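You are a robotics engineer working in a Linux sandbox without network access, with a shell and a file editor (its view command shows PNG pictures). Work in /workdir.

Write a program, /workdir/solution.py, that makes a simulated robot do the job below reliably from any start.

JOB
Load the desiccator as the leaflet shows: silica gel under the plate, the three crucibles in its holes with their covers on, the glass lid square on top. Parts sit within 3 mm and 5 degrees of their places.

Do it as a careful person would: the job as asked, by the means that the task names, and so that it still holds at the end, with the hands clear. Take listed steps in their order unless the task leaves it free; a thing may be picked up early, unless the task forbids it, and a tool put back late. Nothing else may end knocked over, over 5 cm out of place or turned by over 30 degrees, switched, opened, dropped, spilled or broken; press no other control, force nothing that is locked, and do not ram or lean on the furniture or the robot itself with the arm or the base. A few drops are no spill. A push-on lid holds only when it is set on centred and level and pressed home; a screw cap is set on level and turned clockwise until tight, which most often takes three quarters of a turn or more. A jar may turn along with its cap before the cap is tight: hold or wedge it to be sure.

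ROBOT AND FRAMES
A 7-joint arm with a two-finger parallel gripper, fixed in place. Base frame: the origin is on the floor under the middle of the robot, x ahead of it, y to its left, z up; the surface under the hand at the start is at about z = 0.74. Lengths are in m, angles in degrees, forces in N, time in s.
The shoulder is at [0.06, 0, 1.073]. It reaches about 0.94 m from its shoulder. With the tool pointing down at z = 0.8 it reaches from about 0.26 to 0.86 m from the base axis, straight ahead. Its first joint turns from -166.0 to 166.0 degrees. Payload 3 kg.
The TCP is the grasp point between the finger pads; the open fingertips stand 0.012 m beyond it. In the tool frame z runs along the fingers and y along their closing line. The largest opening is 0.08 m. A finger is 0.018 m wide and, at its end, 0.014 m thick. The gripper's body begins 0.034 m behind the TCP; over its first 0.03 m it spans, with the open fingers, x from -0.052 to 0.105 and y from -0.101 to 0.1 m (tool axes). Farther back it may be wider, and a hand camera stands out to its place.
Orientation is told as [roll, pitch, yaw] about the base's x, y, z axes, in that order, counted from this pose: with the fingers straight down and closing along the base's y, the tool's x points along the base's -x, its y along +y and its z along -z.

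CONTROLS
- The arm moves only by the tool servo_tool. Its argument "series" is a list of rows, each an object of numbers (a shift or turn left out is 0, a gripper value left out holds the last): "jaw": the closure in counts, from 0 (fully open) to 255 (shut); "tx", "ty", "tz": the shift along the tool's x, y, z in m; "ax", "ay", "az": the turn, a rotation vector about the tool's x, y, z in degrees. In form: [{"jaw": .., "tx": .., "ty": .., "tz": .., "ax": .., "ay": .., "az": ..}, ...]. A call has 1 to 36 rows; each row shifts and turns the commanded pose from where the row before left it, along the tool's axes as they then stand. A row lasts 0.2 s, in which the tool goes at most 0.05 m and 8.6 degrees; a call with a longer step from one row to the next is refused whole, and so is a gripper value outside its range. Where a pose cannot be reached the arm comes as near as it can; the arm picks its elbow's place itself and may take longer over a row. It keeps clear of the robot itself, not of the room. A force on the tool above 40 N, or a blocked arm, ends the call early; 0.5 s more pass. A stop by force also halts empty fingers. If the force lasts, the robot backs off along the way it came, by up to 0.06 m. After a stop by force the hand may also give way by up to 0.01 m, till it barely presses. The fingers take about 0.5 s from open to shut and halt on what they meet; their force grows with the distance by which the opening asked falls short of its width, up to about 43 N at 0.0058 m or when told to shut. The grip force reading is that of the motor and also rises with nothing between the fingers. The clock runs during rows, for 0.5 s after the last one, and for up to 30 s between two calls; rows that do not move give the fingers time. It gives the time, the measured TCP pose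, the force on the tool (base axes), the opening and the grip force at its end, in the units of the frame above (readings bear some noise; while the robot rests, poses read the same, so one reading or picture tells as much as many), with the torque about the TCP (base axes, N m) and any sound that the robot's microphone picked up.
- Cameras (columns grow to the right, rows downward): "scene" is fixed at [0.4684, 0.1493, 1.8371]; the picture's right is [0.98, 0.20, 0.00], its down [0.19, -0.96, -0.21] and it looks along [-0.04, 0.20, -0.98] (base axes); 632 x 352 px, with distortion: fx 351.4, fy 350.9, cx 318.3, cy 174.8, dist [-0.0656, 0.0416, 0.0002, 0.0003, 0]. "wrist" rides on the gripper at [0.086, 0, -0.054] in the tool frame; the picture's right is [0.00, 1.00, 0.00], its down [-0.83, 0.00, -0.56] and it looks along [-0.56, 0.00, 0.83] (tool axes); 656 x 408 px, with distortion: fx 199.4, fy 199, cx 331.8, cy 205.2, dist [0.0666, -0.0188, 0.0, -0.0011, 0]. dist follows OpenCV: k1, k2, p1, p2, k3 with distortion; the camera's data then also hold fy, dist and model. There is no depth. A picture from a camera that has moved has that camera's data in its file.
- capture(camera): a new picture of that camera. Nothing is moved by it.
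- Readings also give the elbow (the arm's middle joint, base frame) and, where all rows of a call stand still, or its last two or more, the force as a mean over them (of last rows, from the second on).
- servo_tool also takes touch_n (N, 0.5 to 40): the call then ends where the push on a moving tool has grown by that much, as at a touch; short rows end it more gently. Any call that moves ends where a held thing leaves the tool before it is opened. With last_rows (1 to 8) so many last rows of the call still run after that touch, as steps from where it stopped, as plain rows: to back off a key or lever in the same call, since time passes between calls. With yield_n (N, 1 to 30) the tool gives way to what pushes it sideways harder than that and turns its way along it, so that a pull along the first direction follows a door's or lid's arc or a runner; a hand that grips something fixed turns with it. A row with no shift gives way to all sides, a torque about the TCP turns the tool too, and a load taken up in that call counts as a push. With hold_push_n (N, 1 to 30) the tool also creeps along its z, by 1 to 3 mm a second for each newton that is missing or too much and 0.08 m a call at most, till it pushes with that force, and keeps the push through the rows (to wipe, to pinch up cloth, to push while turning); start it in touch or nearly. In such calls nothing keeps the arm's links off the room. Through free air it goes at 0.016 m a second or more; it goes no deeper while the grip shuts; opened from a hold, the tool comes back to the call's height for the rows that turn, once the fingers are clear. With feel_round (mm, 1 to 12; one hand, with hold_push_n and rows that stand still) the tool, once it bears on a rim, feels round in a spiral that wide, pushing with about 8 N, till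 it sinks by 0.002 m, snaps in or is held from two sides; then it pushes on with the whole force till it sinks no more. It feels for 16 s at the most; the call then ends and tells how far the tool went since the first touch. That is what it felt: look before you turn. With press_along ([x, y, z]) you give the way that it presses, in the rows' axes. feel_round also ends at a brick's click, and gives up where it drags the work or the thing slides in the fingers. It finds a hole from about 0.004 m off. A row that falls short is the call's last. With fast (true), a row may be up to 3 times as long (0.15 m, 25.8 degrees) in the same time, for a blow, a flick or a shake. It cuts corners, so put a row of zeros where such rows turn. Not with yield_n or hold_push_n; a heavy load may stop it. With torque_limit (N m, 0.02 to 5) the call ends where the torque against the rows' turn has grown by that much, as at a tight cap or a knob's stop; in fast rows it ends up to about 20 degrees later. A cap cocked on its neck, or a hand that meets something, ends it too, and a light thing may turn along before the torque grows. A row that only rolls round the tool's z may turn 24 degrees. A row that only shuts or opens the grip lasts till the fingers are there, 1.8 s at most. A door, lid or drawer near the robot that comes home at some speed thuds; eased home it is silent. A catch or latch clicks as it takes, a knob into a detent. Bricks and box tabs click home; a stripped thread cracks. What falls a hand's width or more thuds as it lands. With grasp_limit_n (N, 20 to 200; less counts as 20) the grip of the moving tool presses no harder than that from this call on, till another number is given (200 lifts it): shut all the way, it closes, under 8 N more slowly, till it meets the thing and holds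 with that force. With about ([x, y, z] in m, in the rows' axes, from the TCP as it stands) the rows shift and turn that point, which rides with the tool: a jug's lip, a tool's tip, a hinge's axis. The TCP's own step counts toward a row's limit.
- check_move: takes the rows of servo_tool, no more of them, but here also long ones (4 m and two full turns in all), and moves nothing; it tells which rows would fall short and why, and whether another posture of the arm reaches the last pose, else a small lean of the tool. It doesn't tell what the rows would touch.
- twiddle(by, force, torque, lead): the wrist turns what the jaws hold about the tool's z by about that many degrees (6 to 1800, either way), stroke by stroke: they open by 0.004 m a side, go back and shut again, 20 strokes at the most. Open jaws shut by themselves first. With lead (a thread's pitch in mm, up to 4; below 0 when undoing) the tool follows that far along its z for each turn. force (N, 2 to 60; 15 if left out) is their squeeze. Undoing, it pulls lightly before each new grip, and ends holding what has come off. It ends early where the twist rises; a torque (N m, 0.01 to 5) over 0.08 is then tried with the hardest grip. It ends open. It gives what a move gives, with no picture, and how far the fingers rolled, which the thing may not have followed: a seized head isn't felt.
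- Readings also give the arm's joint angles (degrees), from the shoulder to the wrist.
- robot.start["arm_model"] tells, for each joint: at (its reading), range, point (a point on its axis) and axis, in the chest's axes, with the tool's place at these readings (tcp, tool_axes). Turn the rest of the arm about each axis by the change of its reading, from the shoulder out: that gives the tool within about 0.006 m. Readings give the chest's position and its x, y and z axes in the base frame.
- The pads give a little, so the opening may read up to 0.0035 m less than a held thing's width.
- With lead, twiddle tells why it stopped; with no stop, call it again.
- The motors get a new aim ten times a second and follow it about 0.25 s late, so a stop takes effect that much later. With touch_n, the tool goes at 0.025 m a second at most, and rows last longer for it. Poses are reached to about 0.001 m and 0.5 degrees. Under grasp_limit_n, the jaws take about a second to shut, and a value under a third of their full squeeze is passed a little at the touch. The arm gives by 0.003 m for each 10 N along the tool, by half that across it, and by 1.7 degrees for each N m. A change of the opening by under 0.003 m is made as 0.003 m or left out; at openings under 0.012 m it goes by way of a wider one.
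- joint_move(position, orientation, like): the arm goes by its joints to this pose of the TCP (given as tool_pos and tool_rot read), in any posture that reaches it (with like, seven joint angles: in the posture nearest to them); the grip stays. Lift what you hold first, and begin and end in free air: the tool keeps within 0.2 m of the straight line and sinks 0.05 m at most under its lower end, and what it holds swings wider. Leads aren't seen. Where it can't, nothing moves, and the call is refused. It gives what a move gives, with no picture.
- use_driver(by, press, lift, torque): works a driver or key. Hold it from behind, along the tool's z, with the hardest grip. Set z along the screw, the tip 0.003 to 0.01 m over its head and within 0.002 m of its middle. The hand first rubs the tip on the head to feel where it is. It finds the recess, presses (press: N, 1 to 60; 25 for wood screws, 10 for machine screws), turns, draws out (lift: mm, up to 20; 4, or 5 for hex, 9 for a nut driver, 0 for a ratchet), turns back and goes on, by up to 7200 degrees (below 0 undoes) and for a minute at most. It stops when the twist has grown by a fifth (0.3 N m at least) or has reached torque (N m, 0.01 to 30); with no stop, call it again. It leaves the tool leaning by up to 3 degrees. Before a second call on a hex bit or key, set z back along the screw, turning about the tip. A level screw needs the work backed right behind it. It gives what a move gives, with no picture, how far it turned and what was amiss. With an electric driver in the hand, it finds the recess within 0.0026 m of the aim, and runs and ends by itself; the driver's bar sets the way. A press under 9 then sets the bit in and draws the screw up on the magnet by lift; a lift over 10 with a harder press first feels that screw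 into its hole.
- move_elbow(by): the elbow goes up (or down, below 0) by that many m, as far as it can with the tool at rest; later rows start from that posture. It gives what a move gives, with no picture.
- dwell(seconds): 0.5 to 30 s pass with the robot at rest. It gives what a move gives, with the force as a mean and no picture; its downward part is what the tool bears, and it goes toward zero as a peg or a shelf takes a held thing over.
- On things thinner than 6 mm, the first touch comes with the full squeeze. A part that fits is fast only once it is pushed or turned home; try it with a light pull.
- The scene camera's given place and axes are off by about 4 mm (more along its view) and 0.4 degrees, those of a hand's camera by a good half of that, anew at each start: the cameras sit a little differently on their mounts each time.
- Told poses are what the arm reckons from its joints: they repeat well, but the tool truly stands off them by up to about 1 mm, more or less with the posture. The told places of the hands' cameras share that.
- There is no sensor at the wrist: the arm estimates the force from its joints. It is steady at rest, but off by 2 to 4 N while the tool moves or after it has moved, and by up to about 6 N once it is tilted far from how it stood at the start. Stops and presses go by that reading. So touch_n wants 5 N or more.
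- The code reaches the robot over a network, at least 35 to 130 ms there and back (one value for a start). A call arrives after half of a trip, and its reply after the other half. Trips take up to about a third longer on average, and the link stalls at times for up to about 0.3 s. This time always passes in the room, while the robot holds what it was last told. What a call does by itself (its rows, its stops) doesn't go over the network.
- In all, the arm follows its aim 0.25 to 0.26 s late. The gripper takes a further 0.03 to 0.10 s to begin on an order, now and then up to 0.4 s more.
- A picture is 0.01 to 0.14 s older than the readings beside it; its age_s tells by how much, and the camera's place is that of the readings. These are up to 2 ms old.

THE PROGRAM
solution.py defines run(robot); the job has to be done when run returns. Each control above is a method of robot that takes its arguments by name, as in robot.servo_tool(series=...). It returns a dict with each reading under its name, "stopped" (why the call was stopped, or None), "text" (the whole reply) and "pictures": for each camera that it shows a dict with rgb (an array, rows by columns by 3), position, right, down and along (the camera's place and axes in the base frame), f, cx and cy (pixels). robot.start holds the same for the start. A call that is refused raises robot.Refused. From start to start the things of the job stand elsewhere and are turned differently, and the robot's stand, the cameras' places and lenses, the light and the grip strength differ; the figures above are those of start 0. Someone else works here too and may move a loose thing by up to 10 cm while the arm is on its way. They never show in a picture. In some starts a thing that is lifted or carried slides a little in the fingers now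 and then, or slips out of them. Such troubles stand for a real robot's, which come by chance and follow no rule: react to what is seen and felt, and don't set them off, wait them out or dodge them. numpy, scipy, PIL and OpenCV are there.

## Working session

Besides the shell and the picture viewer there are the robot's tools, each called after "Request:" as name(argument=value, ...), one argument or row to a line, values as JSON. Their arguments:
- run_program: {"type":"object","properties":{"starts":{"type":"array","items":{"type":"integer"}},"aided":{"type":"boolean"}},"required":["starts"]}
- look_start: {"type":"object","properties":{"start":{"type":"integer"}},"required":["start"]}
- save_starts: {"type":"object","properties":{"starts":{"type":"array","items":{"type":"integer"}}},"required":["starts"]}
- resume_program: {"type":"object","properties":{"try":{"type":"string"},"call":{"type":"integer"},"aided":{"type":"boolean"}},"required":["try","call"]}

Start 0 reads:
t: 0.0
tool_pos: [0.2513, 0.4386, 1.0408]
tool_rot: [0.0, 0.0, -0.1]
force: [0.0, 0.0, 0.0]
wrist_torque: [0.0, 0.0, 0.0]
grip_width: 0.0801
grip_force: 0.1
joint angles: [66.1, -9.8, 0.3, 134.5, 0.1, 55.3, 66.4]
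elbow: [0.0711, 0.0252, 1.398]
chest position: [0.0, 0.0002, 1.0729]
chest axes: [[1.0, 0.0, 0.0], [0.0, 1.0, 0.0], [0.0, 0.0, 1.0]]
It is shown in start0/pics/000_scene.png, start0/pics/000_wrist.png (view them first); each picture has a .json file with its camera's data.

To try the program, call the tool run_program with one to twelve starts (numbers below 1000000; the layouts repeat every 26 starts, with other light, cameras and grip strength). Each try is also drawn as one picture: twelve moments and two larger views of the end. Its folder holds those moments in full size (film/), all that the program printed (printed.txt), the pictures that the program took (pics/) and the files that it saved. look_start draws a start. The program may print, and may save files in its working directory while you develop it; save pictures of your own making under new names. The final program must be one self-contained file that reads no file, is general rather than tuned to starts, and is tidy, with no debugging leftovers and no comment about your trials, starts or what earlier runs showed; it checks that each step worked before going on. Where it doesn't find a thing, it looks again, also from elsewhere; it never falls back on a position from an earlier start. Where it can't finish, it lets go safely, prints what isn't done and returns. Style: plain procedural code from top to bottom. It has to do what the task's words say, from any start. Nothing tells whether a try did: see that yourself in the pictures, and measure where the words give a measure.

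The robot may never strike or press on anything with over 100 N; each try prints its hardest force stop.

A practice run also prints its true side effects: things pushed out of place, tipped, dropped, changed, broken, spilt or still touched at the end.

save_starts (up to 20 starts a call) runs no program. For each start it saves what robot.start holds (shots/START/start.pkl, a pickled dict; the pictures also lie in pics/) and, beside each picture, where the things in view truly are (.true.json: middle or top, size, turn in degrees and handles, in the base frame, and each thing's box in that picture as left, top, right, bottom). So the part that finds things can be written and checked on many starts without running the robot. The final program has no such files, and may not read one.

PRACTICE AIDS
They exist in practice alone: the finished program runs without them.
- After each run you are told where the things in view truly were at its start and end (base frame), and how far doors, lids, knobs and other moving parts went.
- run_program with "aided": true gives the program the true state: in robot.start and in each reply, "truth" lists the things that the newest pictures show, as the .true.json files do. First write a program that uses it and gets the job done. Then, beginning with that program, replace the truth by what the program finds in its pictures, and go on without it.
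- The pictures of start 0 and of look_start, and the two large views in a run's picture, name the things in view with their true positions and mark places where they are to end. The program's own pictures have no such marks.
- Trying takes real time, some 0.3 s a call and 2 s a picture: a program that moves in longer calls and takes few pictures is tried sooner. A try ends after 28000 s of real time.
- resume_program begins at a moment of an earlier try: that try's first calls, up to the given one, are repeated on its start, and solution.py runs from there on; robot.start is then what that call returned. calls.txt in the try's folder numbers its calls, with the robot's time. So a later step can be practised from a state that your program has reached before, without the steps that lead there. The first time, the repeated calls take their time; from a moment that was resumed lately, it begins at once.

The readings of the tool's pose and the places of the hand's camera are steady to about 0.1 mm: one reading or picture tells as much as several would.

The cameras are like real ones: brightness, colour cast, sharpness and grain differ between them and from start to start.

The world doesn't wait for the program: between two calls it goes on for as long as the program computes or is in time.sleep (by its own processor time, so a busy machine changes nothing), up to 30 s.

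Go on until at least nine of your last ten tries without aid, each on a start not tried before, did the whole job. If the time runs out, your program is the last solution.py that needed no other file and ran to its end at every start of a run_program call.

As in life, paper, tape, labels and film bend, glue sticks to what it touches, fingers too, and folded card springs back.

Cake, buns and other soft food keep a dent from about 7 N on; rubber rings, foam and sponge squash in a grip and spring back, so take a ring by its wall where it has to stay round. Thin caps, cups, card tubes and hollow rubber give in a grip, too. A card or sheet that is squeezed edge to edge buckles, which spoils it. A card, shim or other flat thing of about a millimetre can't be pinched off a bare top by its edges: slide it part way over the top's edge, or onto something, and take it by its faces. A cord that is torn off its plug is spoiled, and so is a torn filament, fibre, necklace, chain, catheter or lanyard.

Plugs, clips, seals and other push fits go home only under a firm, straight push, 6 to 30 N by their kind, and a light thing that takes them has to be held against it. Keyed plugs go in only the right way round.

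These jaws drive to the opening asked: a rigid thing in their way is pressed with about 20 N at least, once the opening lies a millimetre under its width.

```bash
cd /workdir; ls -laR . | head -50; cat start0/pics/*.json; nproc; free -g; python3 -c "import cv2, scipy, numpy; print(cv2.__version__, scipy.__version__, numpy.__version__)"
```

```text
.:
total 16
drwxr-xr-x  4 agent agent 4096 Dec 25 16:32 .
drwxr-xr-x 22 root  root  4096 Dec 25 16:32 ..
drwxr-xr-x  2 agent agent 4096 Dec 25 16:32 pics
drwxr-xr-x  3 agent agent 4096 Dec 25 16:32 start0

./pics:
total 8
drwxr-xr-x 2 agent agent 4096 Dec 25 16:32 .
drwxr-xr-x 4 agent agent 4096 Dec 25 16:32 ..

./start0:
total 12
drwxr-xr-x 3 agent agent 4096 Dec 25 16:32 .
drwxr-xr-x 4 agent agent 4096 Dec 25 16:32 ..
drwxr-xr-x 2 agent agent 4096 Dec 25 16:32 pics

./start0/pics:
total 680
drwxr-xr-x 2 agent agent   4096 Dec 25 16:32 .
drwxr-xr-x 3 agent agent   4096 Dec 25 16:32 ..
-rw-r--r-- 1 agent agent    273 Jan  1  1970 000_scene.json
-rw-r--r-- 1 agent agent 337283 Jan  1  1970 000_scene.png
-rw-r--r-- 1 agent agent    272 Jan  1  1970 000_wrist.json
-rw-r--r-- 1 agent agent 337618 Jan  1  1970 000_wrist.png
{"position": [0.4684, 0.1493, 1.8371], "right": [0.98, 0.1988, 0.0], "down": [0.1945, -0.9589, -0.2067], "along": [-0.0411, 0.2026, -0.9784], "f": 351.4, "cx": 318.3, "cy": 174.8, "fy": 350.9, "dist": [-0.0656, 0.0416, 0.0002, 0.0003, 0], "model": "radial", "age_s": 0.063}{"position": [0.1661, 0.4388, 1.0947], "right": [0.0012, 1.0, 0.0002], "down": [0.8265, -0.0012, 0.5628], "along": [0.5628, -0.0005, -0.8265], "f": 199.4, "cx": 331.8, "cy": 205.2, "fy": 199.0, "dist": [0.0666, -0.0188, 0.0, -0.0011, 0], "model": "radial", "age_s": 0.032}2
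               total        used        free      shared  buff/cache   available
Mem:               3           0           3           0           0           3
Swap:              0           0           0
4.12.0 1.16.1 2.3.5
```

View /workdir/start0/pics/000_scene.png

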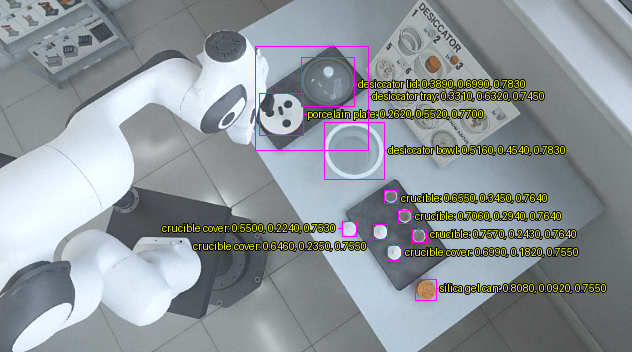

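View /workdir/start0/pics/000_wrist.png

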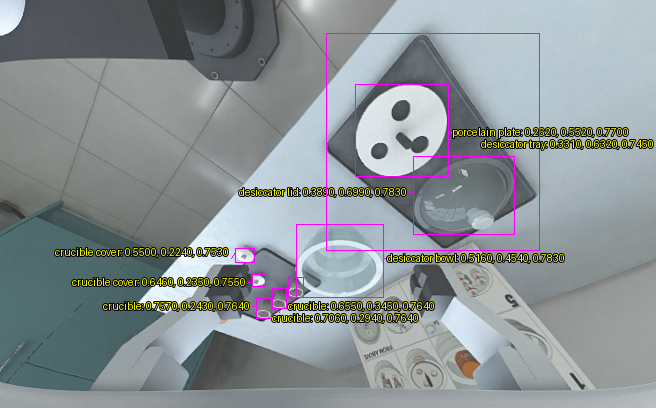

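Request:
save_starts(
  starts=[0,1,2,3,4,5,6,7,8,9,10,11,12,13,14,15,16,17,18,19],
)

```text
shots/0: start.pkl, pics/000_scene.true.json, pics/000_wrist.true.json
shots/1: start.pkl, pics/000_scene.true.json, pics/000_wrist.true.json
shots/2: start.pkl, pics/000_scene.true.json, pics/000_wrist.true.json
shots/3: start.pkl, pics/000_scene.true.json, pics/000_wrist.true.json
shots/4: start.pkl, pics/000_scene.true.json, pics/000_wrist.true.json
shots/5: start.pkl, pics/000_scene.true.json, pics/000_wrist.true.json
shots/6: start.pkl, pics/000_scene.true.json, pics/000_wrist.true.json
shots/7: start.pkl, pics/000_scene.true.json, pics/000_wrist.true.json
shots/8: start.pkl, pics/000_scene.true.json, pics/000_wrist.true.json
shots/9: start.pkl, pics/000_scene.true.json, pics/000_wrist.true.json
shots/10: start.pkl, pics/000_scene.true.json, pics/000_wrist.true.json
shots/11: start.pkl, pics/000_scene.true.json, pics/000_wrist.true.json
shots/12: start.pkl, pics/000_scene.true.json, pics/000_wrist.true.json
shots/13: start.pkl, pics/000_scene.true.json, pics/000_wrist.true.json
shots/14: start.pkl, pics/000_scene.true.json, pics/000_wrist.true.json
shots/15: start.pkl, pics/000_scene.true.json, pics/000_wrist.true.json
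shots/16: start.pkl, pics/000_scene.true.json, pics/000_wrist.true.json
shots/17: start.pkl, pics/000_scene.true.json, pics/000_wrist.true.json
shots/18: start.pkl, pics/000_scene.true.json, pics/000_wrist.true.json
shots/19: start.pkl, pics/000_scene.true.json, pics/000_wrist.true.json
```

Request:
save_starts(
  starts=[20,21,22,23,24,25],
)

```text
shots/20: start.pkl, pics/000_scene.true.json, pics/000_wrist.true.json
shots/21: start.pkl, pics/000_scene.true.json, pics/000_wrist.true.json
shots/22: start.pkl, pics/000_scene.true.json, pics/000_wrist.true.json
shots/23: start.pkl, pics/000_scene.true.json, pics/000_wrist.true.json
shots/24: start.pkl, pics/000_scene.true.json, pics/000_wrist.true.json
shots/25: start.pkl, pics/000_scene.true.json, pics/000_wrist.true.json
```

```bash
cd /workdir; ls shots/0 shots/0/pics; cat shots/0/pics/000_scene.true.json; echo; python3 -c "
import pickle
s=pickle.load(open('shots/0/start.pkl','rb'))
for k,v in s.items():
    if k=='pictures':
        for c,p in v.items():
            print(c,{kk:(vv if kk!='rgb' else vv.shape) for kk,vv in p.items()})
    else: print(k,':',v)
"
```

```text
shots/0:
pics
start.pkl

shots/0/pics:
000_scene.json
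000_scene.png
000_scene.true.json
000_wrist.json
000_wrist.png
000_wrist.true.json
{"time_s": 0.0, "things": [{"name": "desiccator bowl", "centre": [0.516, 0.454, 0.783], "size": [0.18, 0.18, 0.086], "yaw": -26.0, "tilt": 0, "foot_top_z": [0.74, 0.826], "box": [324, 122, 384, 179]}, {"name": "silica gel can", "centre": [0.808, 0.092, 0.755], "size": [0.056, 0.056, 0.03], "yaw": -9.0, "tilt": 0, "foot_top_z": [0.74, 0.77], "box": [415, 279, 436, 300]}, {"name": "porcelain plate", "centre": [0.262, 0.552, 0.77], "size": [0.146, 0.146, 0.052], "yaw": -21.0, "tilt": 0, "foot_top_z": [0.744, 0.796], "box": [259, 93, 303, 135]}, {"name": "crucible", "centre": [0.655, 0.345, 0.764], "size": [0.04, 0.04, 0.04], "yaw": -45.0, "tilt": 0, "foot_top_z": [0.744, 0.784], "box": [384, 190, 397, 203]}, {"name": "crucible cover", "centre": [0.55, 0.224, 0.753], "size": [0.044, 0.044, 0.022], "yaw": -169.0, "tilt": 7, "foot_top_z": [0.738, 0.768], "box": [342, 221, 356, 236]}, {"name": "crucible", "centre": [0.706, 0.294, 0.764], "size": [0.04, 0.04, 0.04], "yaw": -45.0, "tilt": 0, "foot_top_z": [0.744, 0.784], "box": [398, 210, 411, 223]}, {"name": "crucible cover", "centre": [0.646, 0.235, 0.755], "size": [0.044, 0.044, 0.022], "yaw": -45.0, "tilt": 0, "foot_top_z": [0.744, 0.766], "box": [373, 224, 387, 239]}, {"name": "crucible", "centre": [0.757, 0.243, 0.764], "size": [0.04, 0.04, 0.04], "yaw": -45.0, "tilt": 0, "foot_top_z": [0.744, 0.784], "box": [412, 229, 426, 242]}, {"name": "crucible cover", "centre": [0.699, 0.182, 0.755], "size": [0.044, 0.044, 0.022], "yaw": -45.0, "tilt": 0, "foot_top_z": [0.744, 0.766], "box": [387, 245, 401, 260]}, {"name": "desiccator lid", "centre": [0.389, 0.699, 0.783], "size": [0.18, 0.18, 0.078], "yaw": -41.0, "tilt": 0, "foot_top_z": [0.744, 0.822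], "box": [301, 57, 354, 106]}, {"name": "desiccator tray", "centre": [0.331, 0.632, 0.745], "size": [0.2, 0.38, 0.01], "yaw": -41.0, "tilt": 0, "foot_top_z": [0.74, 0.75], "box": [255, 46, 368, 150]}]}
stopped : None
text : t: 0.0
tool_pos: [0.2513, 0.4386, 1.0408]
tool_rot: [0.0, 0.0, -0.1]
force: [0.0, 0.0, 0.0]
wrist_torque: [0.0, 0.0, 0.0]
grip_width: 0.0801
grip_force: 0.1
joint angles: [66.1, -9.8, 0.3, 134.5, 0.1, 55.3, 66.4]
elbow: [0.0711, 0.0252, 1.398]
chest position: [0.0, 0.0002, 1.0729]
chest axes: [[1.0, 0.0, 0.0], [0.0, 1.0, 0.0], [0.0, 0.0, 1.0]]
t : 0.0
tool_pos : [0.2513, 0.4386, 1.0408]
tool_rot : [0.0, 0.0, -0.1]
force : [0.0, 0.0, 0.0]
wrist_torque : [0.0, 0.0, 0.0]
grip_width : 0.0801
grip_force : 0.1
joint angles : [66.1, -9.8, 0.3, 134.5, 0.1, 55.3, 66.4]
elbow : [0.0711, 0.0252, 1.398]
chest position : [0.0, 0.0002, 1.0729]
chest axes : [[1.0, 0.0, 0.0], [0.0, 1.0, 0.0], [0.0, 0.0, 1.0]]
scene {'position': array([0.4684, 0.1493, 1.8371]), 'right': array([0.98  , 0.1988, 0.    ]), 'down': array([ 0.1945, -0.9589, -0.2067]), 'along': array([-0.0411,  0.2026, -0.9784]), 'f': 351.4, 'cx': 318.3, 'cy': 174.8, 'fy': 350.9, 'dist': array([-0.0656,  0.0416,  0.0002,  0.0003,  0.    ]), 'model': 'radial', 'age_s': 0.063, 'rgb': (352, 632, 3)}
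wrist {'position': array([0.1661, 0.4388, 1.0947]), 'right': array([1.2e-03, 1.0e+00, 2.0e-04]), 'down': array([ 0.8265, -0.0012,  0.5628]), 'along': array([ 5.628e-01, -5.000e-04, -8.265e-01]), 'f': 199.4, 'cx': 331.8, 'cy': 205.2, 'fy': 199.0, 'dist': array([ 0.0666, -0.0188,  0.    , -0.0011,  0.    ]), 'model': 'radial', 'age_s': 0.032, 'rgb': (408, 656, 3)}
arm_model : {'at': [66.09, -9.8, 0.34, 134.47, 0.07, 55.3, 66.44], 'range': [[-164.0, 164.0], [-99.0, 99.0], [-164.0, 164.0], [6.0, 174.0], [-164.0, 164.0], [-33.0, 179.0], [-209.0, 119.0]], 'point': [[0.06, 0.0, 0.0], [0.06, 0.0, 0.0], [0.0382, -0.0492, 0.3114], [0.0707, 0.0254, 0.3254], [0.216, 0.3578, 0.1748], [0.216, 0.3578, 0.1748], [0.2512, 0.4384, 0.0679]], 'axis': [[0.0, 0.0, 1.0], [-0.9142, 0.4053, 0.0], [-0.069, -0.1555, 0.9854], [-0.9165, 0.4, -0.001], [0.3295, 0.7535, -0.5689], [-0.9162, 0.4007, 0.0001], [0.0001, 0.0004, -1.0]], 'slides': [False, False, False, False, False, False, False], 'tcp': [0.2513, 0.4385, -0.0321], 'tool_axes': [[-1.0, 0.0011, -0.0001], [0.0011, 1.0, 0.0004], [0.0001, 0.0004, -1.0]]}
```

```bash
cd /workdir; mkdir -p view; python3 -c "
import cv2, numpy as np
for g in range(5):
    ims=[cv2.imread(f'shots/{i}/pics/000_scene.png') for i in range(g*6,min(26,g*6+6))]
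    ims=[cv2.resize(i,(760,int(760*i.shape[0]/i.shape[1]))) for i in ims]
    h=max(i.shape[0] for i in ims)
    ims=[np.pad(i,((0,h-i.shape[0]),(0,0),(0,0))) for i in ims]
    while len(ims)<6: ims.append(ims[0]*0)
    cv2.imwrite(f'view/sc{g}.png',np.vstack([np.hstack(ims[k:k+2]) for k in (0,2,4)]))
im=cv2.imread('shots/0/pics/000_scene.png')
cv2.imwrite('view/a.png',cv2.resize(im[0:320,240:520],None,fx=4,fy=4,interpolation=cv2.INTER_CUBIC))
"
```

```text
(no output)
```

View /workdir/view/a.png

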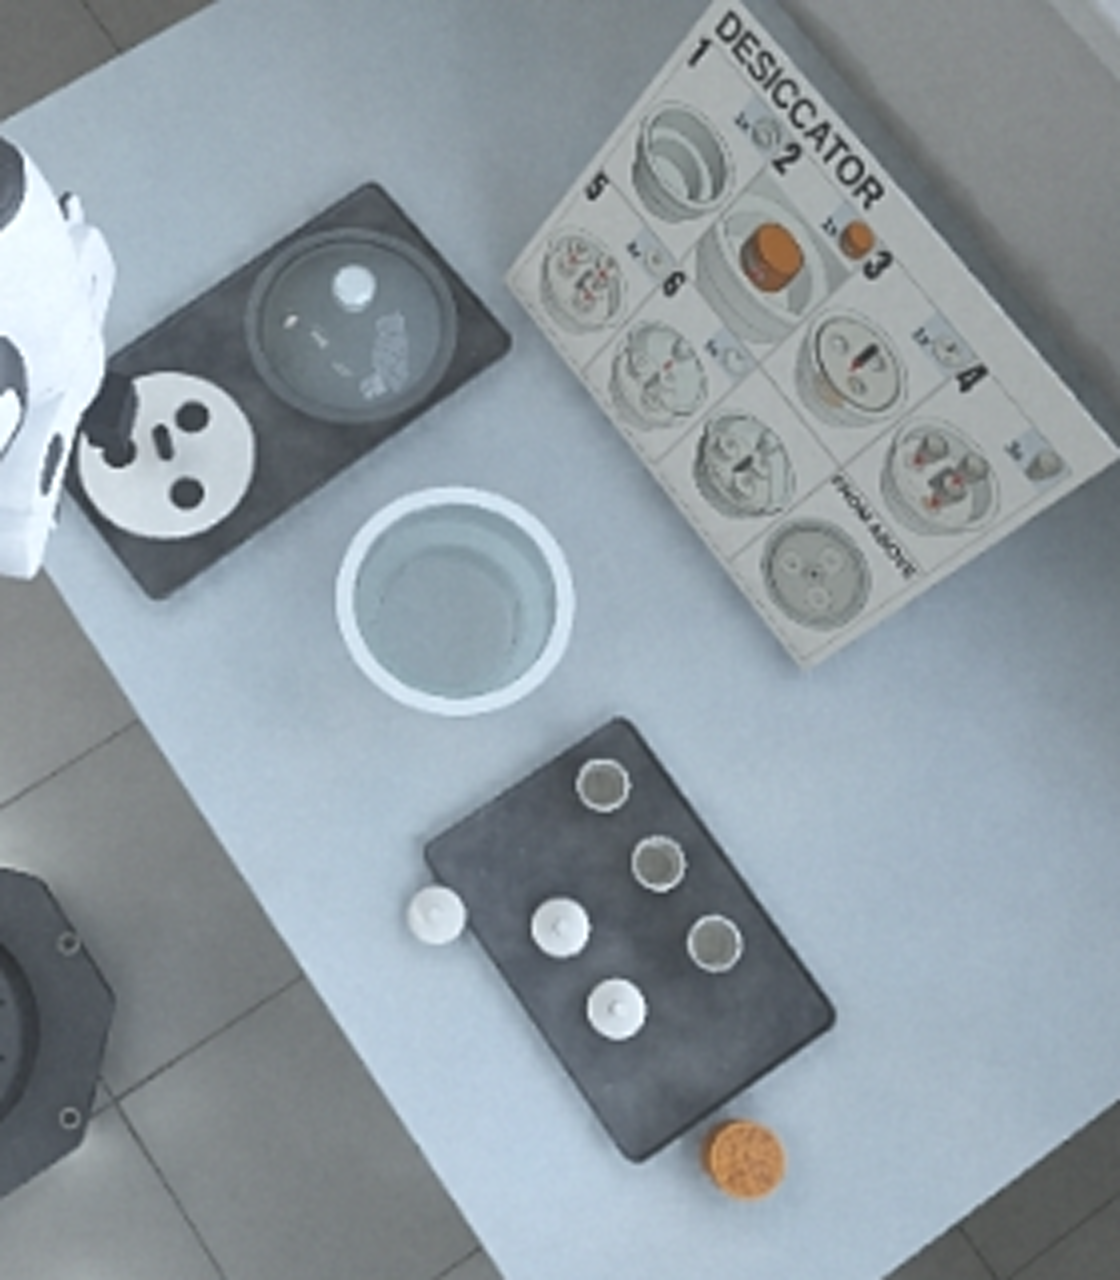

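View /workdir/view/sc0.png

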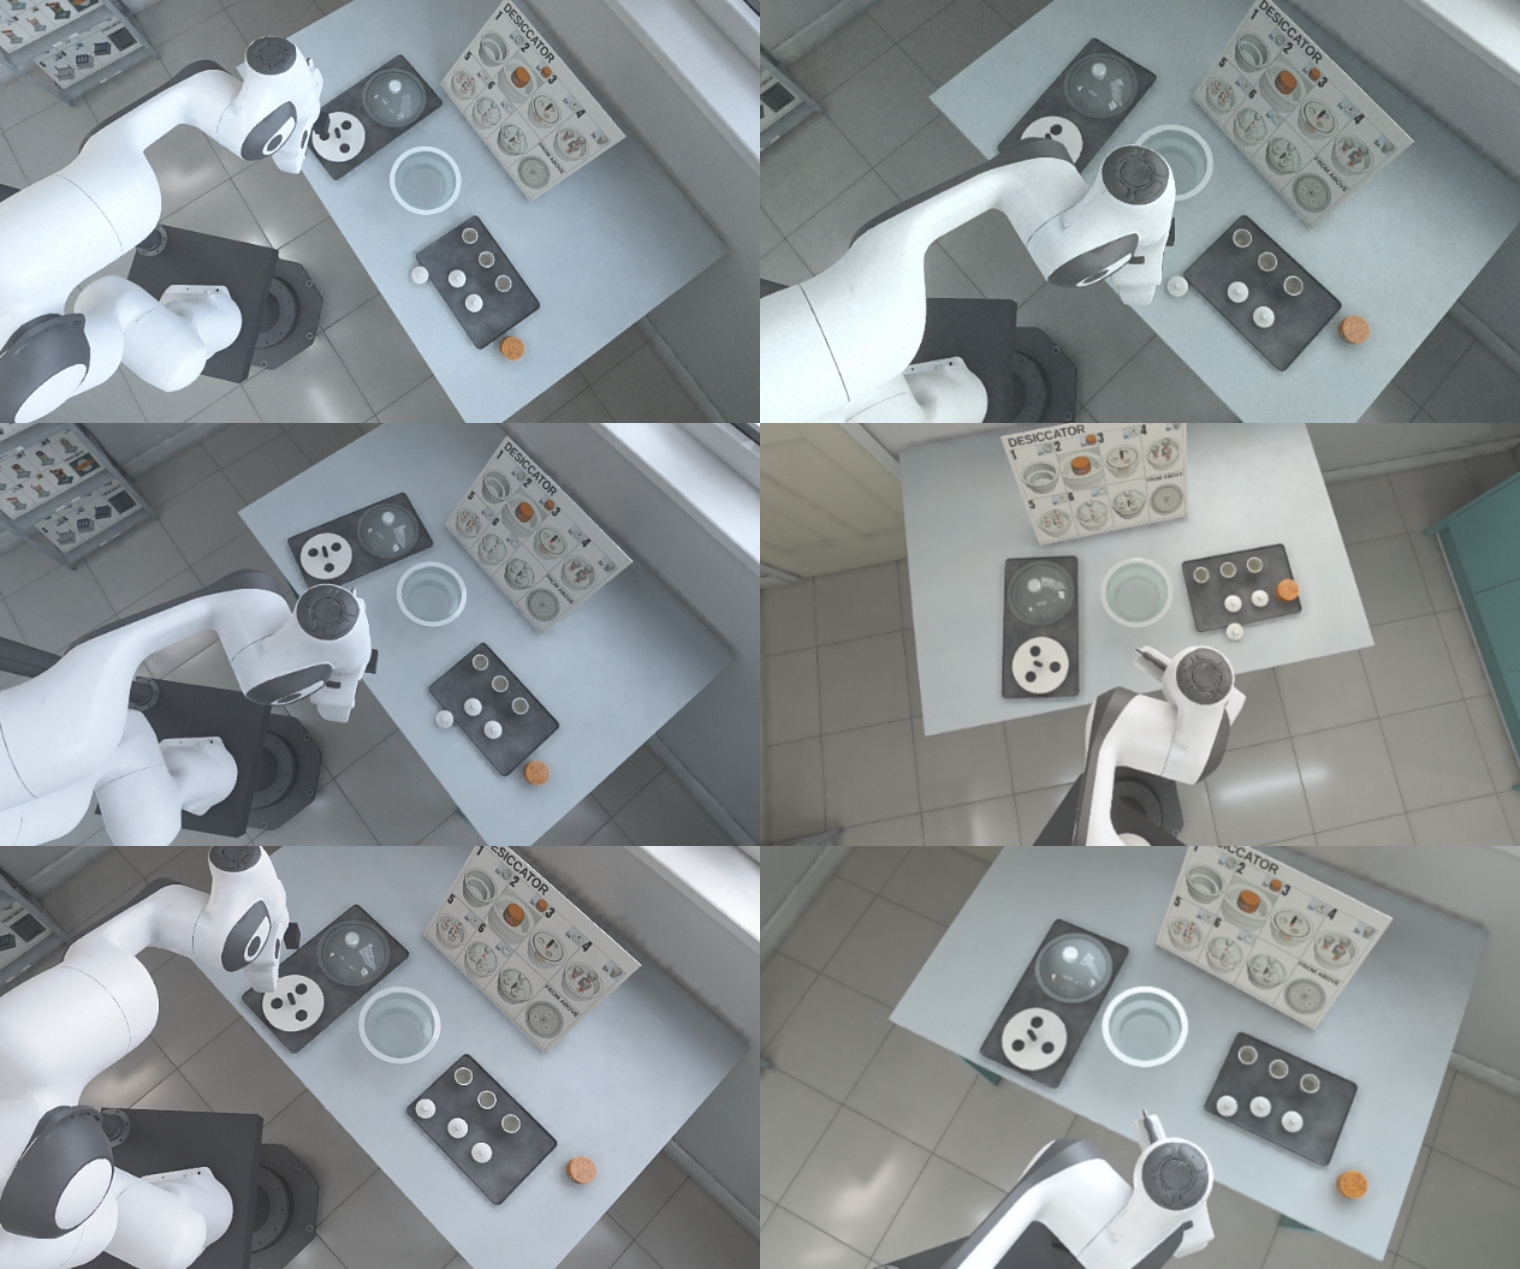

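View /workdir/view/sc1.png

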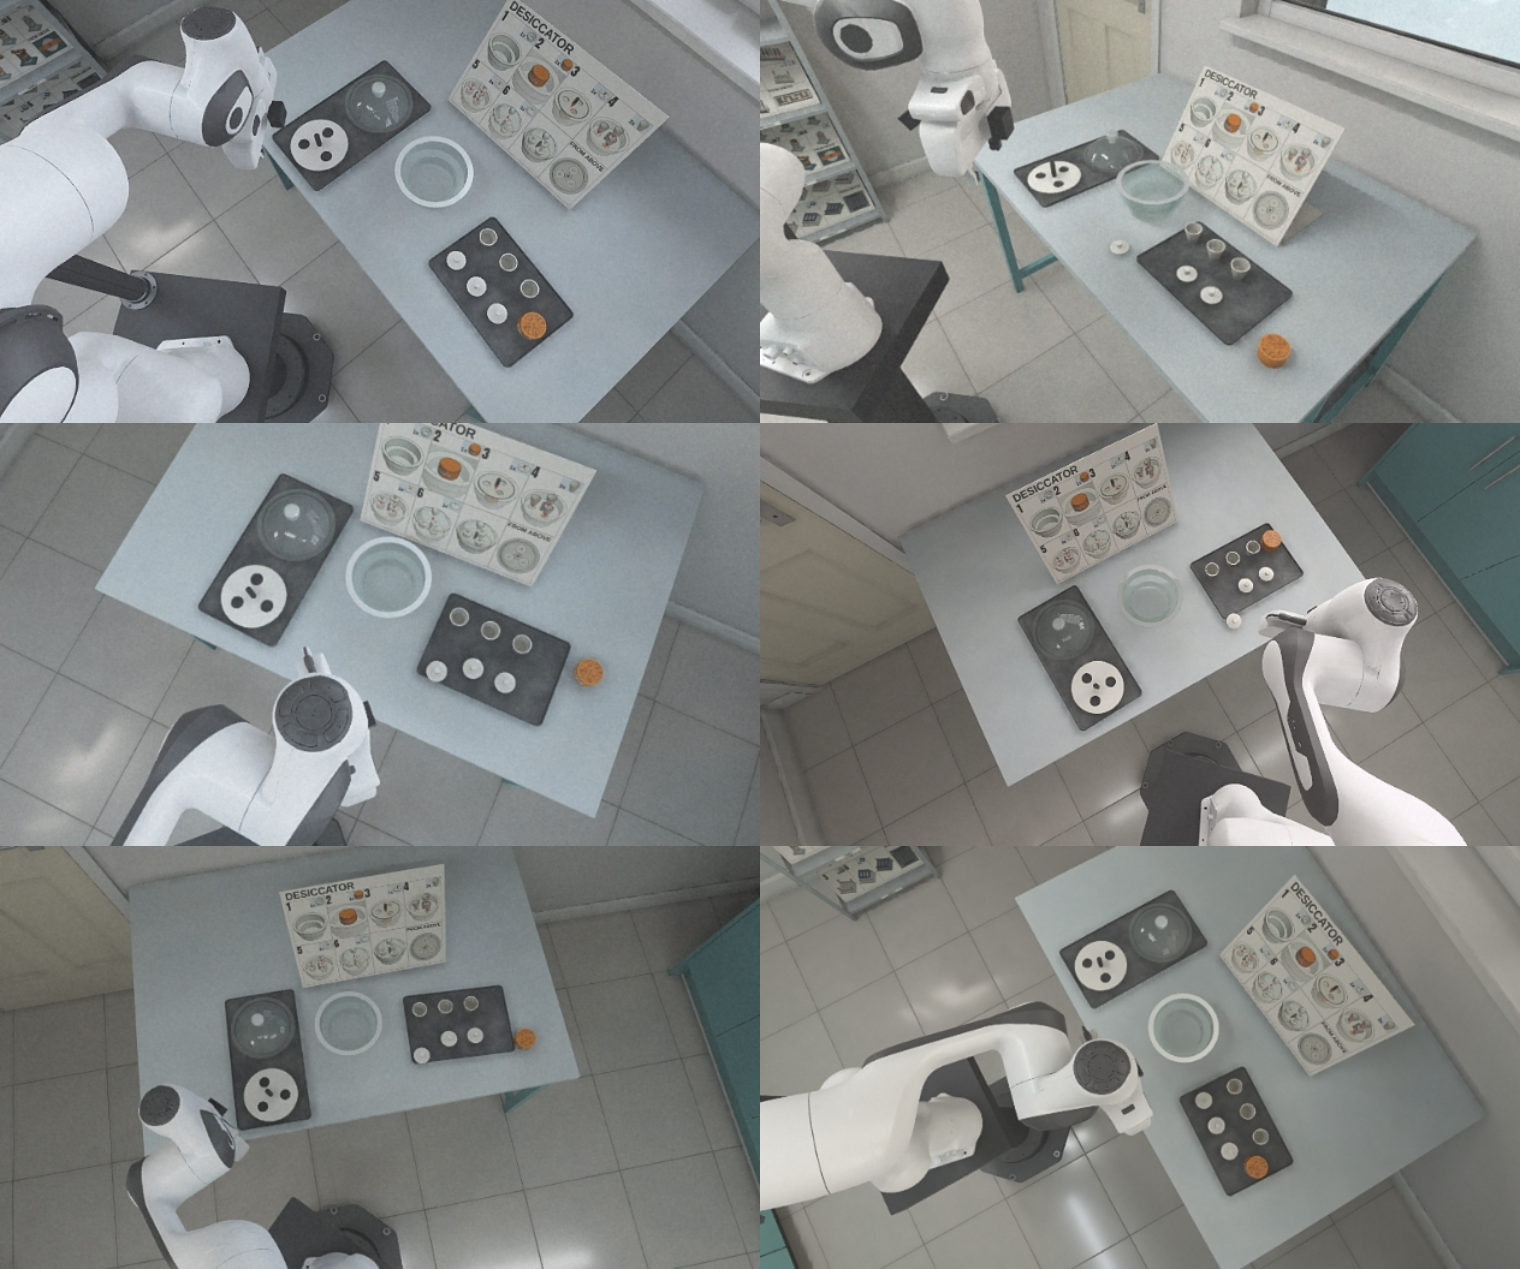

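```bash
cd /workdir; python3 -c "
import json,pickle,numpy as np
for i in range(26):
    t=json.load(open(f'shots/{i}/pics/000_scene.true.json'))['things']
    s=pickle.load(open(f'shots/{i}/start.pkl','rb'))
    print(i,s['tool_pos'],s['tool_rot'],s['scene']['position'] if 'scene' in s else '', s['scene']['rgb'].shape, s['wrist']['rgb'].shape,s['wrist']['f'])
    print('   ',' | '.join('%s %s y%d t%d'%(x['name'].split()[-1],x['centre'],x['yaw'],x['tilt']) for x in t))
import collections
d=collections.defaultdict(set)
for i in range(26):
    for x in json.load(open(f'shots/{i}/pics/000_scene.true.json'))['things']: d[x['name']].add(tuple(x['size']))
print(d)
"
```

```text
Traceback (most recent call last):
  File "<string>", line 6, in <module>
    print(i,s['tool_pos'],s['tool_rot'],s['scene']['position'] if 'scene' in s else '', s['scene']['rgb'].shape, s['wrist']['rgb'].shape,s['wrist']['f'])
                                                                                        ~^^^^^^^^^
KeyError: 'scene'
```

```bash
cd /workdir; python3 -c "
import json,pickle,numpy as np
for i in range(26):
    t=json.load(open(f'shots/{i}/pics/000_scene.true.json'))['things']
    s=pickle.load(open(f'shots/{i}/start.pkl','rb')); P=s['pictures']
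    print(i,s['tool_pos'],s['tool_rot'],P['scene']['position'], P['scene']['rgb'].shape[:2],P['scene']['f'], P['wrist']['rgb'].shape[:2],P['wrist']['f'], s['chest position'] if 'chest position' in s else '')
    print('   ','|'.join('%s %s y%d%s'%(x['name'].split()[-1][:5],' '.join('%d'%round(c*1000) for c in x['centre']),x['yaw'],' T%d'%x['tilt'] if x['tilt'] else '') for x in t))
import collections
d=collections.defaultdict(set)
for i in range(26):
    for x in json.load(open(f'shots/{i}/pics/000_scene.true.json'))['things']: d[x['name']].add(tuple(x['size']))
print(d)
"
```

```text
0 [0.2513, 0.4386, 1.0408] [0.0, 0.0, -0.1] [0.4684 0.1493 1.8371] (352, 632) 351.4 (408, 656) 199.4 [0.0, 0.0002, 1.0729]
    bowl 516 454 783 y-26|can 808 92 755 y-9|plate 262 552 770 y-21|cruci 655 345 764 y-45|cover 550 224 753 y-169 T7|cruci 706 294 764 y-45|cover 646 235 755 y-45|cruci 757 243 764 y-45|cover 699 182 755 y-45|lid 389 699 783 y-41|tray 331 632 745 y-41
1 [0.4349, 0.2534, 1.088] [0.0, 0.0, 0.0] [0.4449 0.0518 1.8697] (352, 632) 440.9 (408, 656) 199.4 [0.0001, -0.0, 1.0729]
    bowl 503 501 783 y-32|can 885 156 755 y-30|plate 227 577 770 y-15|cruci 655 345 764 y-45|cover 518 247 751 y-119|cruci 706 294 764 y-45|cover 646 235 755 y-45|cruci 757 243 764 y-45|cover 699 182 755 y-45|lid 338 736 783 y-35|tray 700 240 745 y-45
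2 [0.4015, 0.2443, 1.103] [0.0, 0.0, 0.0] [0.4884 0.0894 1.8376] (352, 632) 353.4 (408, 656) 199.4 [0.0001, 0.0001, 1.0728]
    bowl 549 521 783 y-51|can 854 118 755 y174|plate 244 629 770 y-37|cruci 694 369 764 y-43|cover 621 218 753 y111 T7|cruci 747 320 764 y-43|cover 690 258 755 y-43|cruci 800 271 764 y-43|cover 744 208 755 y-43|lid 407 734 783 y-57
3 [0.4662, 0.1346, 1.0251] [0.0, 0.0, 0.0] [0.3927 0.1729 1.8015] (352, 632) 338.9 (408, 656) 199.4 [0.0001, 0.0, 1.0729]
    bowl 620 345 783 y-47|can 859 28 759 y44|plate 337 458 770 y-34|cruci 761 239 764 y-45|cover 690 85 753 y139 T7|cruci 812 188 764 y-45|cover 752 129 755 y-45|cruci 863 137 764 y-45|cover 805 76 755 y-45|lid 494 572 783 y-54|tray 806 134 745 y-45
4 [0.2331, 0.4781, 1.011] [0.0, 0.0, 0.1] [0.4482 0.0375 1.8568] (352, 632) 416.5 (408, 656) 199.4 [0.0, -0.0001, 1.073]
    bowl 474 411 783 y-38|can 878 115 755 y-17|plate 221 485 770 y-25|cruci 619 310 764 y-45|cover 539 240 755 y64|cruci 670 259 764 y-45|cover 611 199 755 y-45|cruci 721 208 764 y-45|cover 663 147 755 y-45|lid 358 623 783 y-45|tray 296 560 745 y-45
5 [0.418, 0.1766, 1.0262] [0.0, 0.0, 0.0] [0.376  0.1553 1.8358] (352, 632) 422.9 (408, 656) 199.4 [-0.0, -0.0, 1.073]
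    bowl 498 501 783 y-53|can 797 55 755 y66|plate 262 580 770 y-24|cruci 690 380 764 y-45|cover 614 296 755 y161|cruci 741 330 764 y-45|cover 682 270 755 y-45|cruci 792 279 764 y-45|cover 734 218 755 y-45|lid 396 719 783 y-44|tray 735 276 745 y-45
6 [0.1466, 0.4594, 1.0234] [0.0, 0.0, 0.0] [0.4166 0.0617 1.761 ] (352, 632) 370.9 (408, 656) 199.4 [-0.0001, 0.0, 1.0729]
    bowl 484 503 783 y-48|can 727 185 759 y-49|plate 196 582 770 y-25|cruci 621 371 764 y-49|cover 556 318 755 y-49|cruci 668 317 764 y-49|cover 605 262 755 y-49|cruci 715 263 764 y-49|cover 653 206 755 y-49|lid 333 720 783 y-45|tray 271 657 745 y-45
7 [0.3928, 0.1196, 1.1048] [0.0, 0.0, 0.0] [ 0.6912 -0.4031  1.4823] (352, 632) 367.9 (408, 656) 199.4 [-0.0001, -0.0001, 1.073]
    bowl 620 458 783 y-48|can 883 62 755 y136|plate 338 550 770 y-27|cruci 725 345 764 y-45|cover 560 301 751 y126|cruci 776 294 764 y-45|cover 717 235 755 y-45|cruci 827 243 764 y-45|cover 769 182 755 y-45|lid 481 681 783 y-47
8 [0.3878, 0.2914, 1.1058] [0.0, 0.1, -0.1] [0.4254 0.2344 1.8555] (352, 632) 435.1 (408, 656) 199.4 [-0.0001, 0.0, 1.0729]
    bowl 575 575 783 y-59|can 910 244 755 y-96|plate 289 663 770 y-28|cruci 690 451 764 y-45|cover 606 363 755 y102|cruci 741 400 764 y-45|cover 682 341 755 y-45|cruci 792 349 764 y-45|cover 734 288 755 y-45|lid 432 794 783 y-48
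9 [0.4555, 0.0413, 1.0691] [0.0, 0.0, 0.0] [0.2263 0.3065 1.8059] (352, 632) 313.0 (408, 656) 199.4 [-0.0, -0.0002, 1.073]
    bowl 548 376 783 y-51|can 840 77 759 y166|plate 274 448 770 y-22|cruci 687 228 764 y-44|cover 564 126 753 y126 T8|cruci 739 178 764 y-44|cover 680 118 755 y-44|cruci 791 128 764 y-44|cover 733 66 755 y-44|lid 404 593 783 y-42|tray 734 124 745 y-44
10 [0.2061, 0.3944, 1.0435] [0.0, 0.0, 0.0] [0.2877 0.0179 2.1494] (352, 632) 440.9 (408, 656) 199.4 [0.0, -0.0001, 1.0732]
    bowl 614 349 783 y-48|can 869 -64 755 y-75|plate 348 423 770 y-26|cruci 767 221 764 y-48|cover 669 147 755 y69|cruci 815 168 764 y-48|cover 753 112 755 y-48|cruci 863 114 764 y-48|cover 802 56 755 y-48|lid 486 559 783 y-46|tray 423 497 745 y-46
11 [0.4931, -0.1444, 1.0496] [0.0, 0.0, 0.1] [ 0.5066 -0.2155  1.8212] (352, 632) 335.2 (408, 656) 199.4 [-0.0, 0.0002, 1.073]
    bowl 708 -81 783 y-110|can 699 -483 759 y-93|plate 611 197 770 y-69|cruci 753 -276 764 y-93|cover 669 -269 755 y-93|cruci 749 -348 764 y-93|cover 665 -343 755 y-93|cruci 745 -420 764 y-93|cover 661 -417 755 y-93|lid 805 200 783 y-89|tray 705 -379 745 y-93
12 [0.478, 0.0825, 1.0933] [0.0, 0.1, -0.1] [0.2865 0.2681 1.8544] (352, 632) 315.6 (408, 656) 199.4 [0.0001, 0.0001, 1.0731]
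    bowl 495 385 783 y-38|can 774 -40 755 y167|plate 233 481 770 y-27|cruci 655 274 764 y-45|cover 543 151 751 y74|cruci 706 223 764 y-45|cover 646 164 755 y-45|cruci 757 173 764 y-45|cover 699 112 755 y-45|lid 374 614 783 y-47|tray 700 170 745 y-45
13 [0.3985, -0.0618, 1.119] [0.0, 0.0, 0.0] [0.1915 0.1541 1.7671] (352, 632) 342.3 (408, 656) 199.4 [-0.0001, -0.0, 1.073]
    bowl 583 411 783 y-83|can 844 96 759 y-45|plate 285 499 770 y-30|cruci 725 274 764 y-45|cover 665 216 755 y-45|cruci 776 223 764 y-45|cover 717 164 755 y-45|cruci 827 173 764 y-45|cover 769 112 755 y-45|lid 435 623 783 y-50
14 [0.4141, 0.0313, 1.0673] [0.0, 0.0, 0.1] [0.2372 0.1082 2.1755] (352, 632) 440.9 (408, 656) 199.4 [0.0001, 0.0001, 1.0729]
    bowl 431 479 783 y-42|can 764 106 755 y138|plate 177 566 770 y-27|cruci 584 345 764 y-45|cover 366 329 751 y-125|cruci 635 294 764 y-45|cover 576 235 755 y-45|cruci 686 243 764 y-45|cover 628 182 755 y-45|lid 319 698 783 y-47|tray 629 240 745 y-45
15 [0.3926, 0.1197, 1.0467] [0.0, 0.1, 0.0] [0.2572 0.3089 1.8541] (352, 632) 300.0 (408, 656) 199.4 [0.0001, 0.0002, 1.0732]
    bowl 479 416 783 y-50|can 864 37 755 y99|plate 260 539 770 y-24|cruci 690 310 764 y-45|cover 588 183 753 y108 T7|cruci 741 259 764 y-45|cover 682 199 755 y-45|cruci 792 208 764 y-45|cover 734 147 755 y-45|lid 394 679 783 y-44
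16 [0.3159, 0.4051, 1.0911] [0.0, 0.0, 0.0] [ 0.4954 -0.0356  1.8072] (352, 632) 421.1 (408, 656) 199.4 [0.0, -0.0, 1.073]
    bowl 539 343 783 y-48|can 898 15 755 y-40|plate 322 464 770 y-28|cruci 725 274 764 y-45|cover 609 155 751 y81|cruci 776 223 764 y-45|cover 717 164 755 y-45|cruci 827 173 764 y-45|cover 769 112 755 y-45|lid 466 593 783 y-48|tray 401 535 745 y-48
17 [0.4288, -0.097, 1.0464] [0.0, -0.1, 0.0] [0.2782 0.3705 1.8226] (352, 632) 295.2 (408, 656) 199.4 [0.0, 0.0002, 1.073]
    bowl 571 378 783 y-63|can 845 81 759 y-47|plate 291 497 770 y-19|cruci 732 263 764 y-47|cover 669 207 755 y-47|cruci 781 211 764 y-47|cover 720 153 755 y-47|cruci 831 158 764 y-47|cover 771 99 755 y-47|lid 414 646 783 y-39
18 [0.3782, 0.3037, 1.014] [0.0, 0.0, 0.0] [-0.289   0.4513  1.4669] (352, 632) 362.5 (408, 656) 199.4 [0.0001, 0.0, 1.0732]
    bowl 450 417 783 y-32|can 748 -6 755 y-159|plate 190 518 770 y-28|cruci 619 310 764 y-45|cover 502 190 751 y10|cruci 670 259 764 y-45|cover 611 199 755 y-45|cruci 721 208 764 y-45|cover 663 147 755 y-45|lid 334 648 783 y-48|tray 665 205 745 y-45|tray 269 589 745 y-48
19 [0.4789, 0.2234, 1.1141] [0.0, 0.0, 0.0] [ 0.4268 -0.0352  2.172 ] (352, 632) 440.9 (408, 656) 199.4 [0.0001, 0.0001, 1.0729]
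    bowl 539 466 783 y-56|can 775 36 755 y0|plate 219 577 770 y-27|cruci 655 345 764 y-45|cover 573 194 751 y137|cruci 706 294 764 y-45|cover 646 235 755 y-45|cruci 757 243 764 y-45|cover 699 182 755 y-45|lid 362 708 783 y-47|tray 700 240 745 y-45
20 [0.4366, 0.3185, 1.1027] [0.0, 0.0, 0.0] [0.46   0.1856 1.8798] (352, 632) 382.1 (408, 656) 199.4 [0.0, 0.0001, 1.073]
    bowl 561 428 783 y-70|can 860 -42 755 y-119|plate 286 508 770 y-27|cruci 725 274 764 y-45|cover 649 123 753 y173 T7|cruci 776 223 764 y-45|cover 717 164 755 y-45|cruci 827 173 764 y-45|cover 769 112 755 y-45|lid 427 641 783 y-47
21 [0.4403, -0.0163, 1.0424] [0.0, -0.1, 0.1] [0.5064 0.1945 1.8649] (352, 632) 342.9 (408, 656) 199.4 [-0.0, 0.0001, 1.0729]
    bowl 580 487 783 y-48|can 918 86 755 y-164|plate 332 544 770 y-23|cruci 725 345 764 y-45|cover 638 208 753 y-15 T8|cruci 776 294 764 y-45|cover 717 235 755 y-45|cruci 827 243 764 y-45|cover 769 182 755 y-45|lid 464 686 783 y-43
22 [0.4346, 0.2687, 1.0103] [0.0, 0.0, 0.0] [0.3916 0.2958 1.8486] (352, 632) 335.4 (408, 656) 199.4 [0.0002, 0.0001, 1.0729]
    bowl 564 500 783 y-47|can 918 161 755 y171|plate 306 570 770 y-25|cruci 690 380 764 y-45|cover 629 322 755 y-45|cruci 741 330 764 y-45|cover 682 270 755 y-45|cruci 792 279 764 y-45|cover 734 218 755 y-45|lid 444 707 783 y-45|tray 735 276 745 y-45
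23 [0.2772, 0.4031, 1.0605] [0.1, 0.0, -0.1] [0.419  0.0949 1.877 ] (352, 632) 384.6 (408, 656) 199.4 [0.0, -0.0002, 1.0731]
    bowl 528 324 783 y-50|can 938 -6 755 y117|plate 299 409 770 y-20|cruci 725 204 764 y-45|cover 605 85 751 y-164|cruci 776 153 764 y-45|cover 717 93 755 y-45|cruci 827 102 764 y-45|cover 769 41 755 y-45|lid 424 558 783 y-40|tray 367 491 745 y-40
24 [0.3962, 0.107, 1.1122] [0.0, 0.0, 0.0] [0.3945 0.0503 1.8188] (352, 632) 401.1 (408, 656) 199.4 [-0.0001, 0.0001, 1.073]
    bowl 512 472 783 y-60|can 836 78 755 y-87|plate 257 606 770 y-18|cruci 690 380 764 y-45|cover 605 292 755 y-22|cruci 741 330 764 y-45|cover 682 270 755 y-45|cruci 792 279 764 y-45|cover 734 218 755 y-45|lid 376 759 783 y-38
25 [0.3704, 0.42, 1.0817] [0.1, 0.0, 0.0] [ 0.4175 -0.0287  1.7621] (352, 632) 341.3 (408, 656) 199.4 [-0.0002, -0.0001, 1.073]
    bowl 427 383 783 y-37|can 688 52 759 y49|plate 200 529 770 y-29|cruci 635 293 764 y-51|cover 521 168 751 y-139|cruci 681 237 764 y-51|cover 616 184 755 y-51|cruci 726 181 764 y-51|cover 662 127 755 y-51|lid 347 655 783 y-49|tray 280 597 745 y-49
defaultdict(<class 'set'>, {'desiccator bowl': {(0.18, 0.18, 0.086)}, 'silica gel can': {(0.056, 0.056, 0.03)}, 'porcelain plate': {(0.146, 0.146, 0.052)}, 'crucible': {(0.04, 0.04, 0.04)}, 'crucible cover': {(0.044, 0.044, 0.022)}, 'desiccator lid': {(0.18, 0.18, 0.078)}, 'desiccator tray': {(0.2, 0.38, 0.01)}, 'crucible tray': {(0.29, 0.2, 0.01)}})
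```

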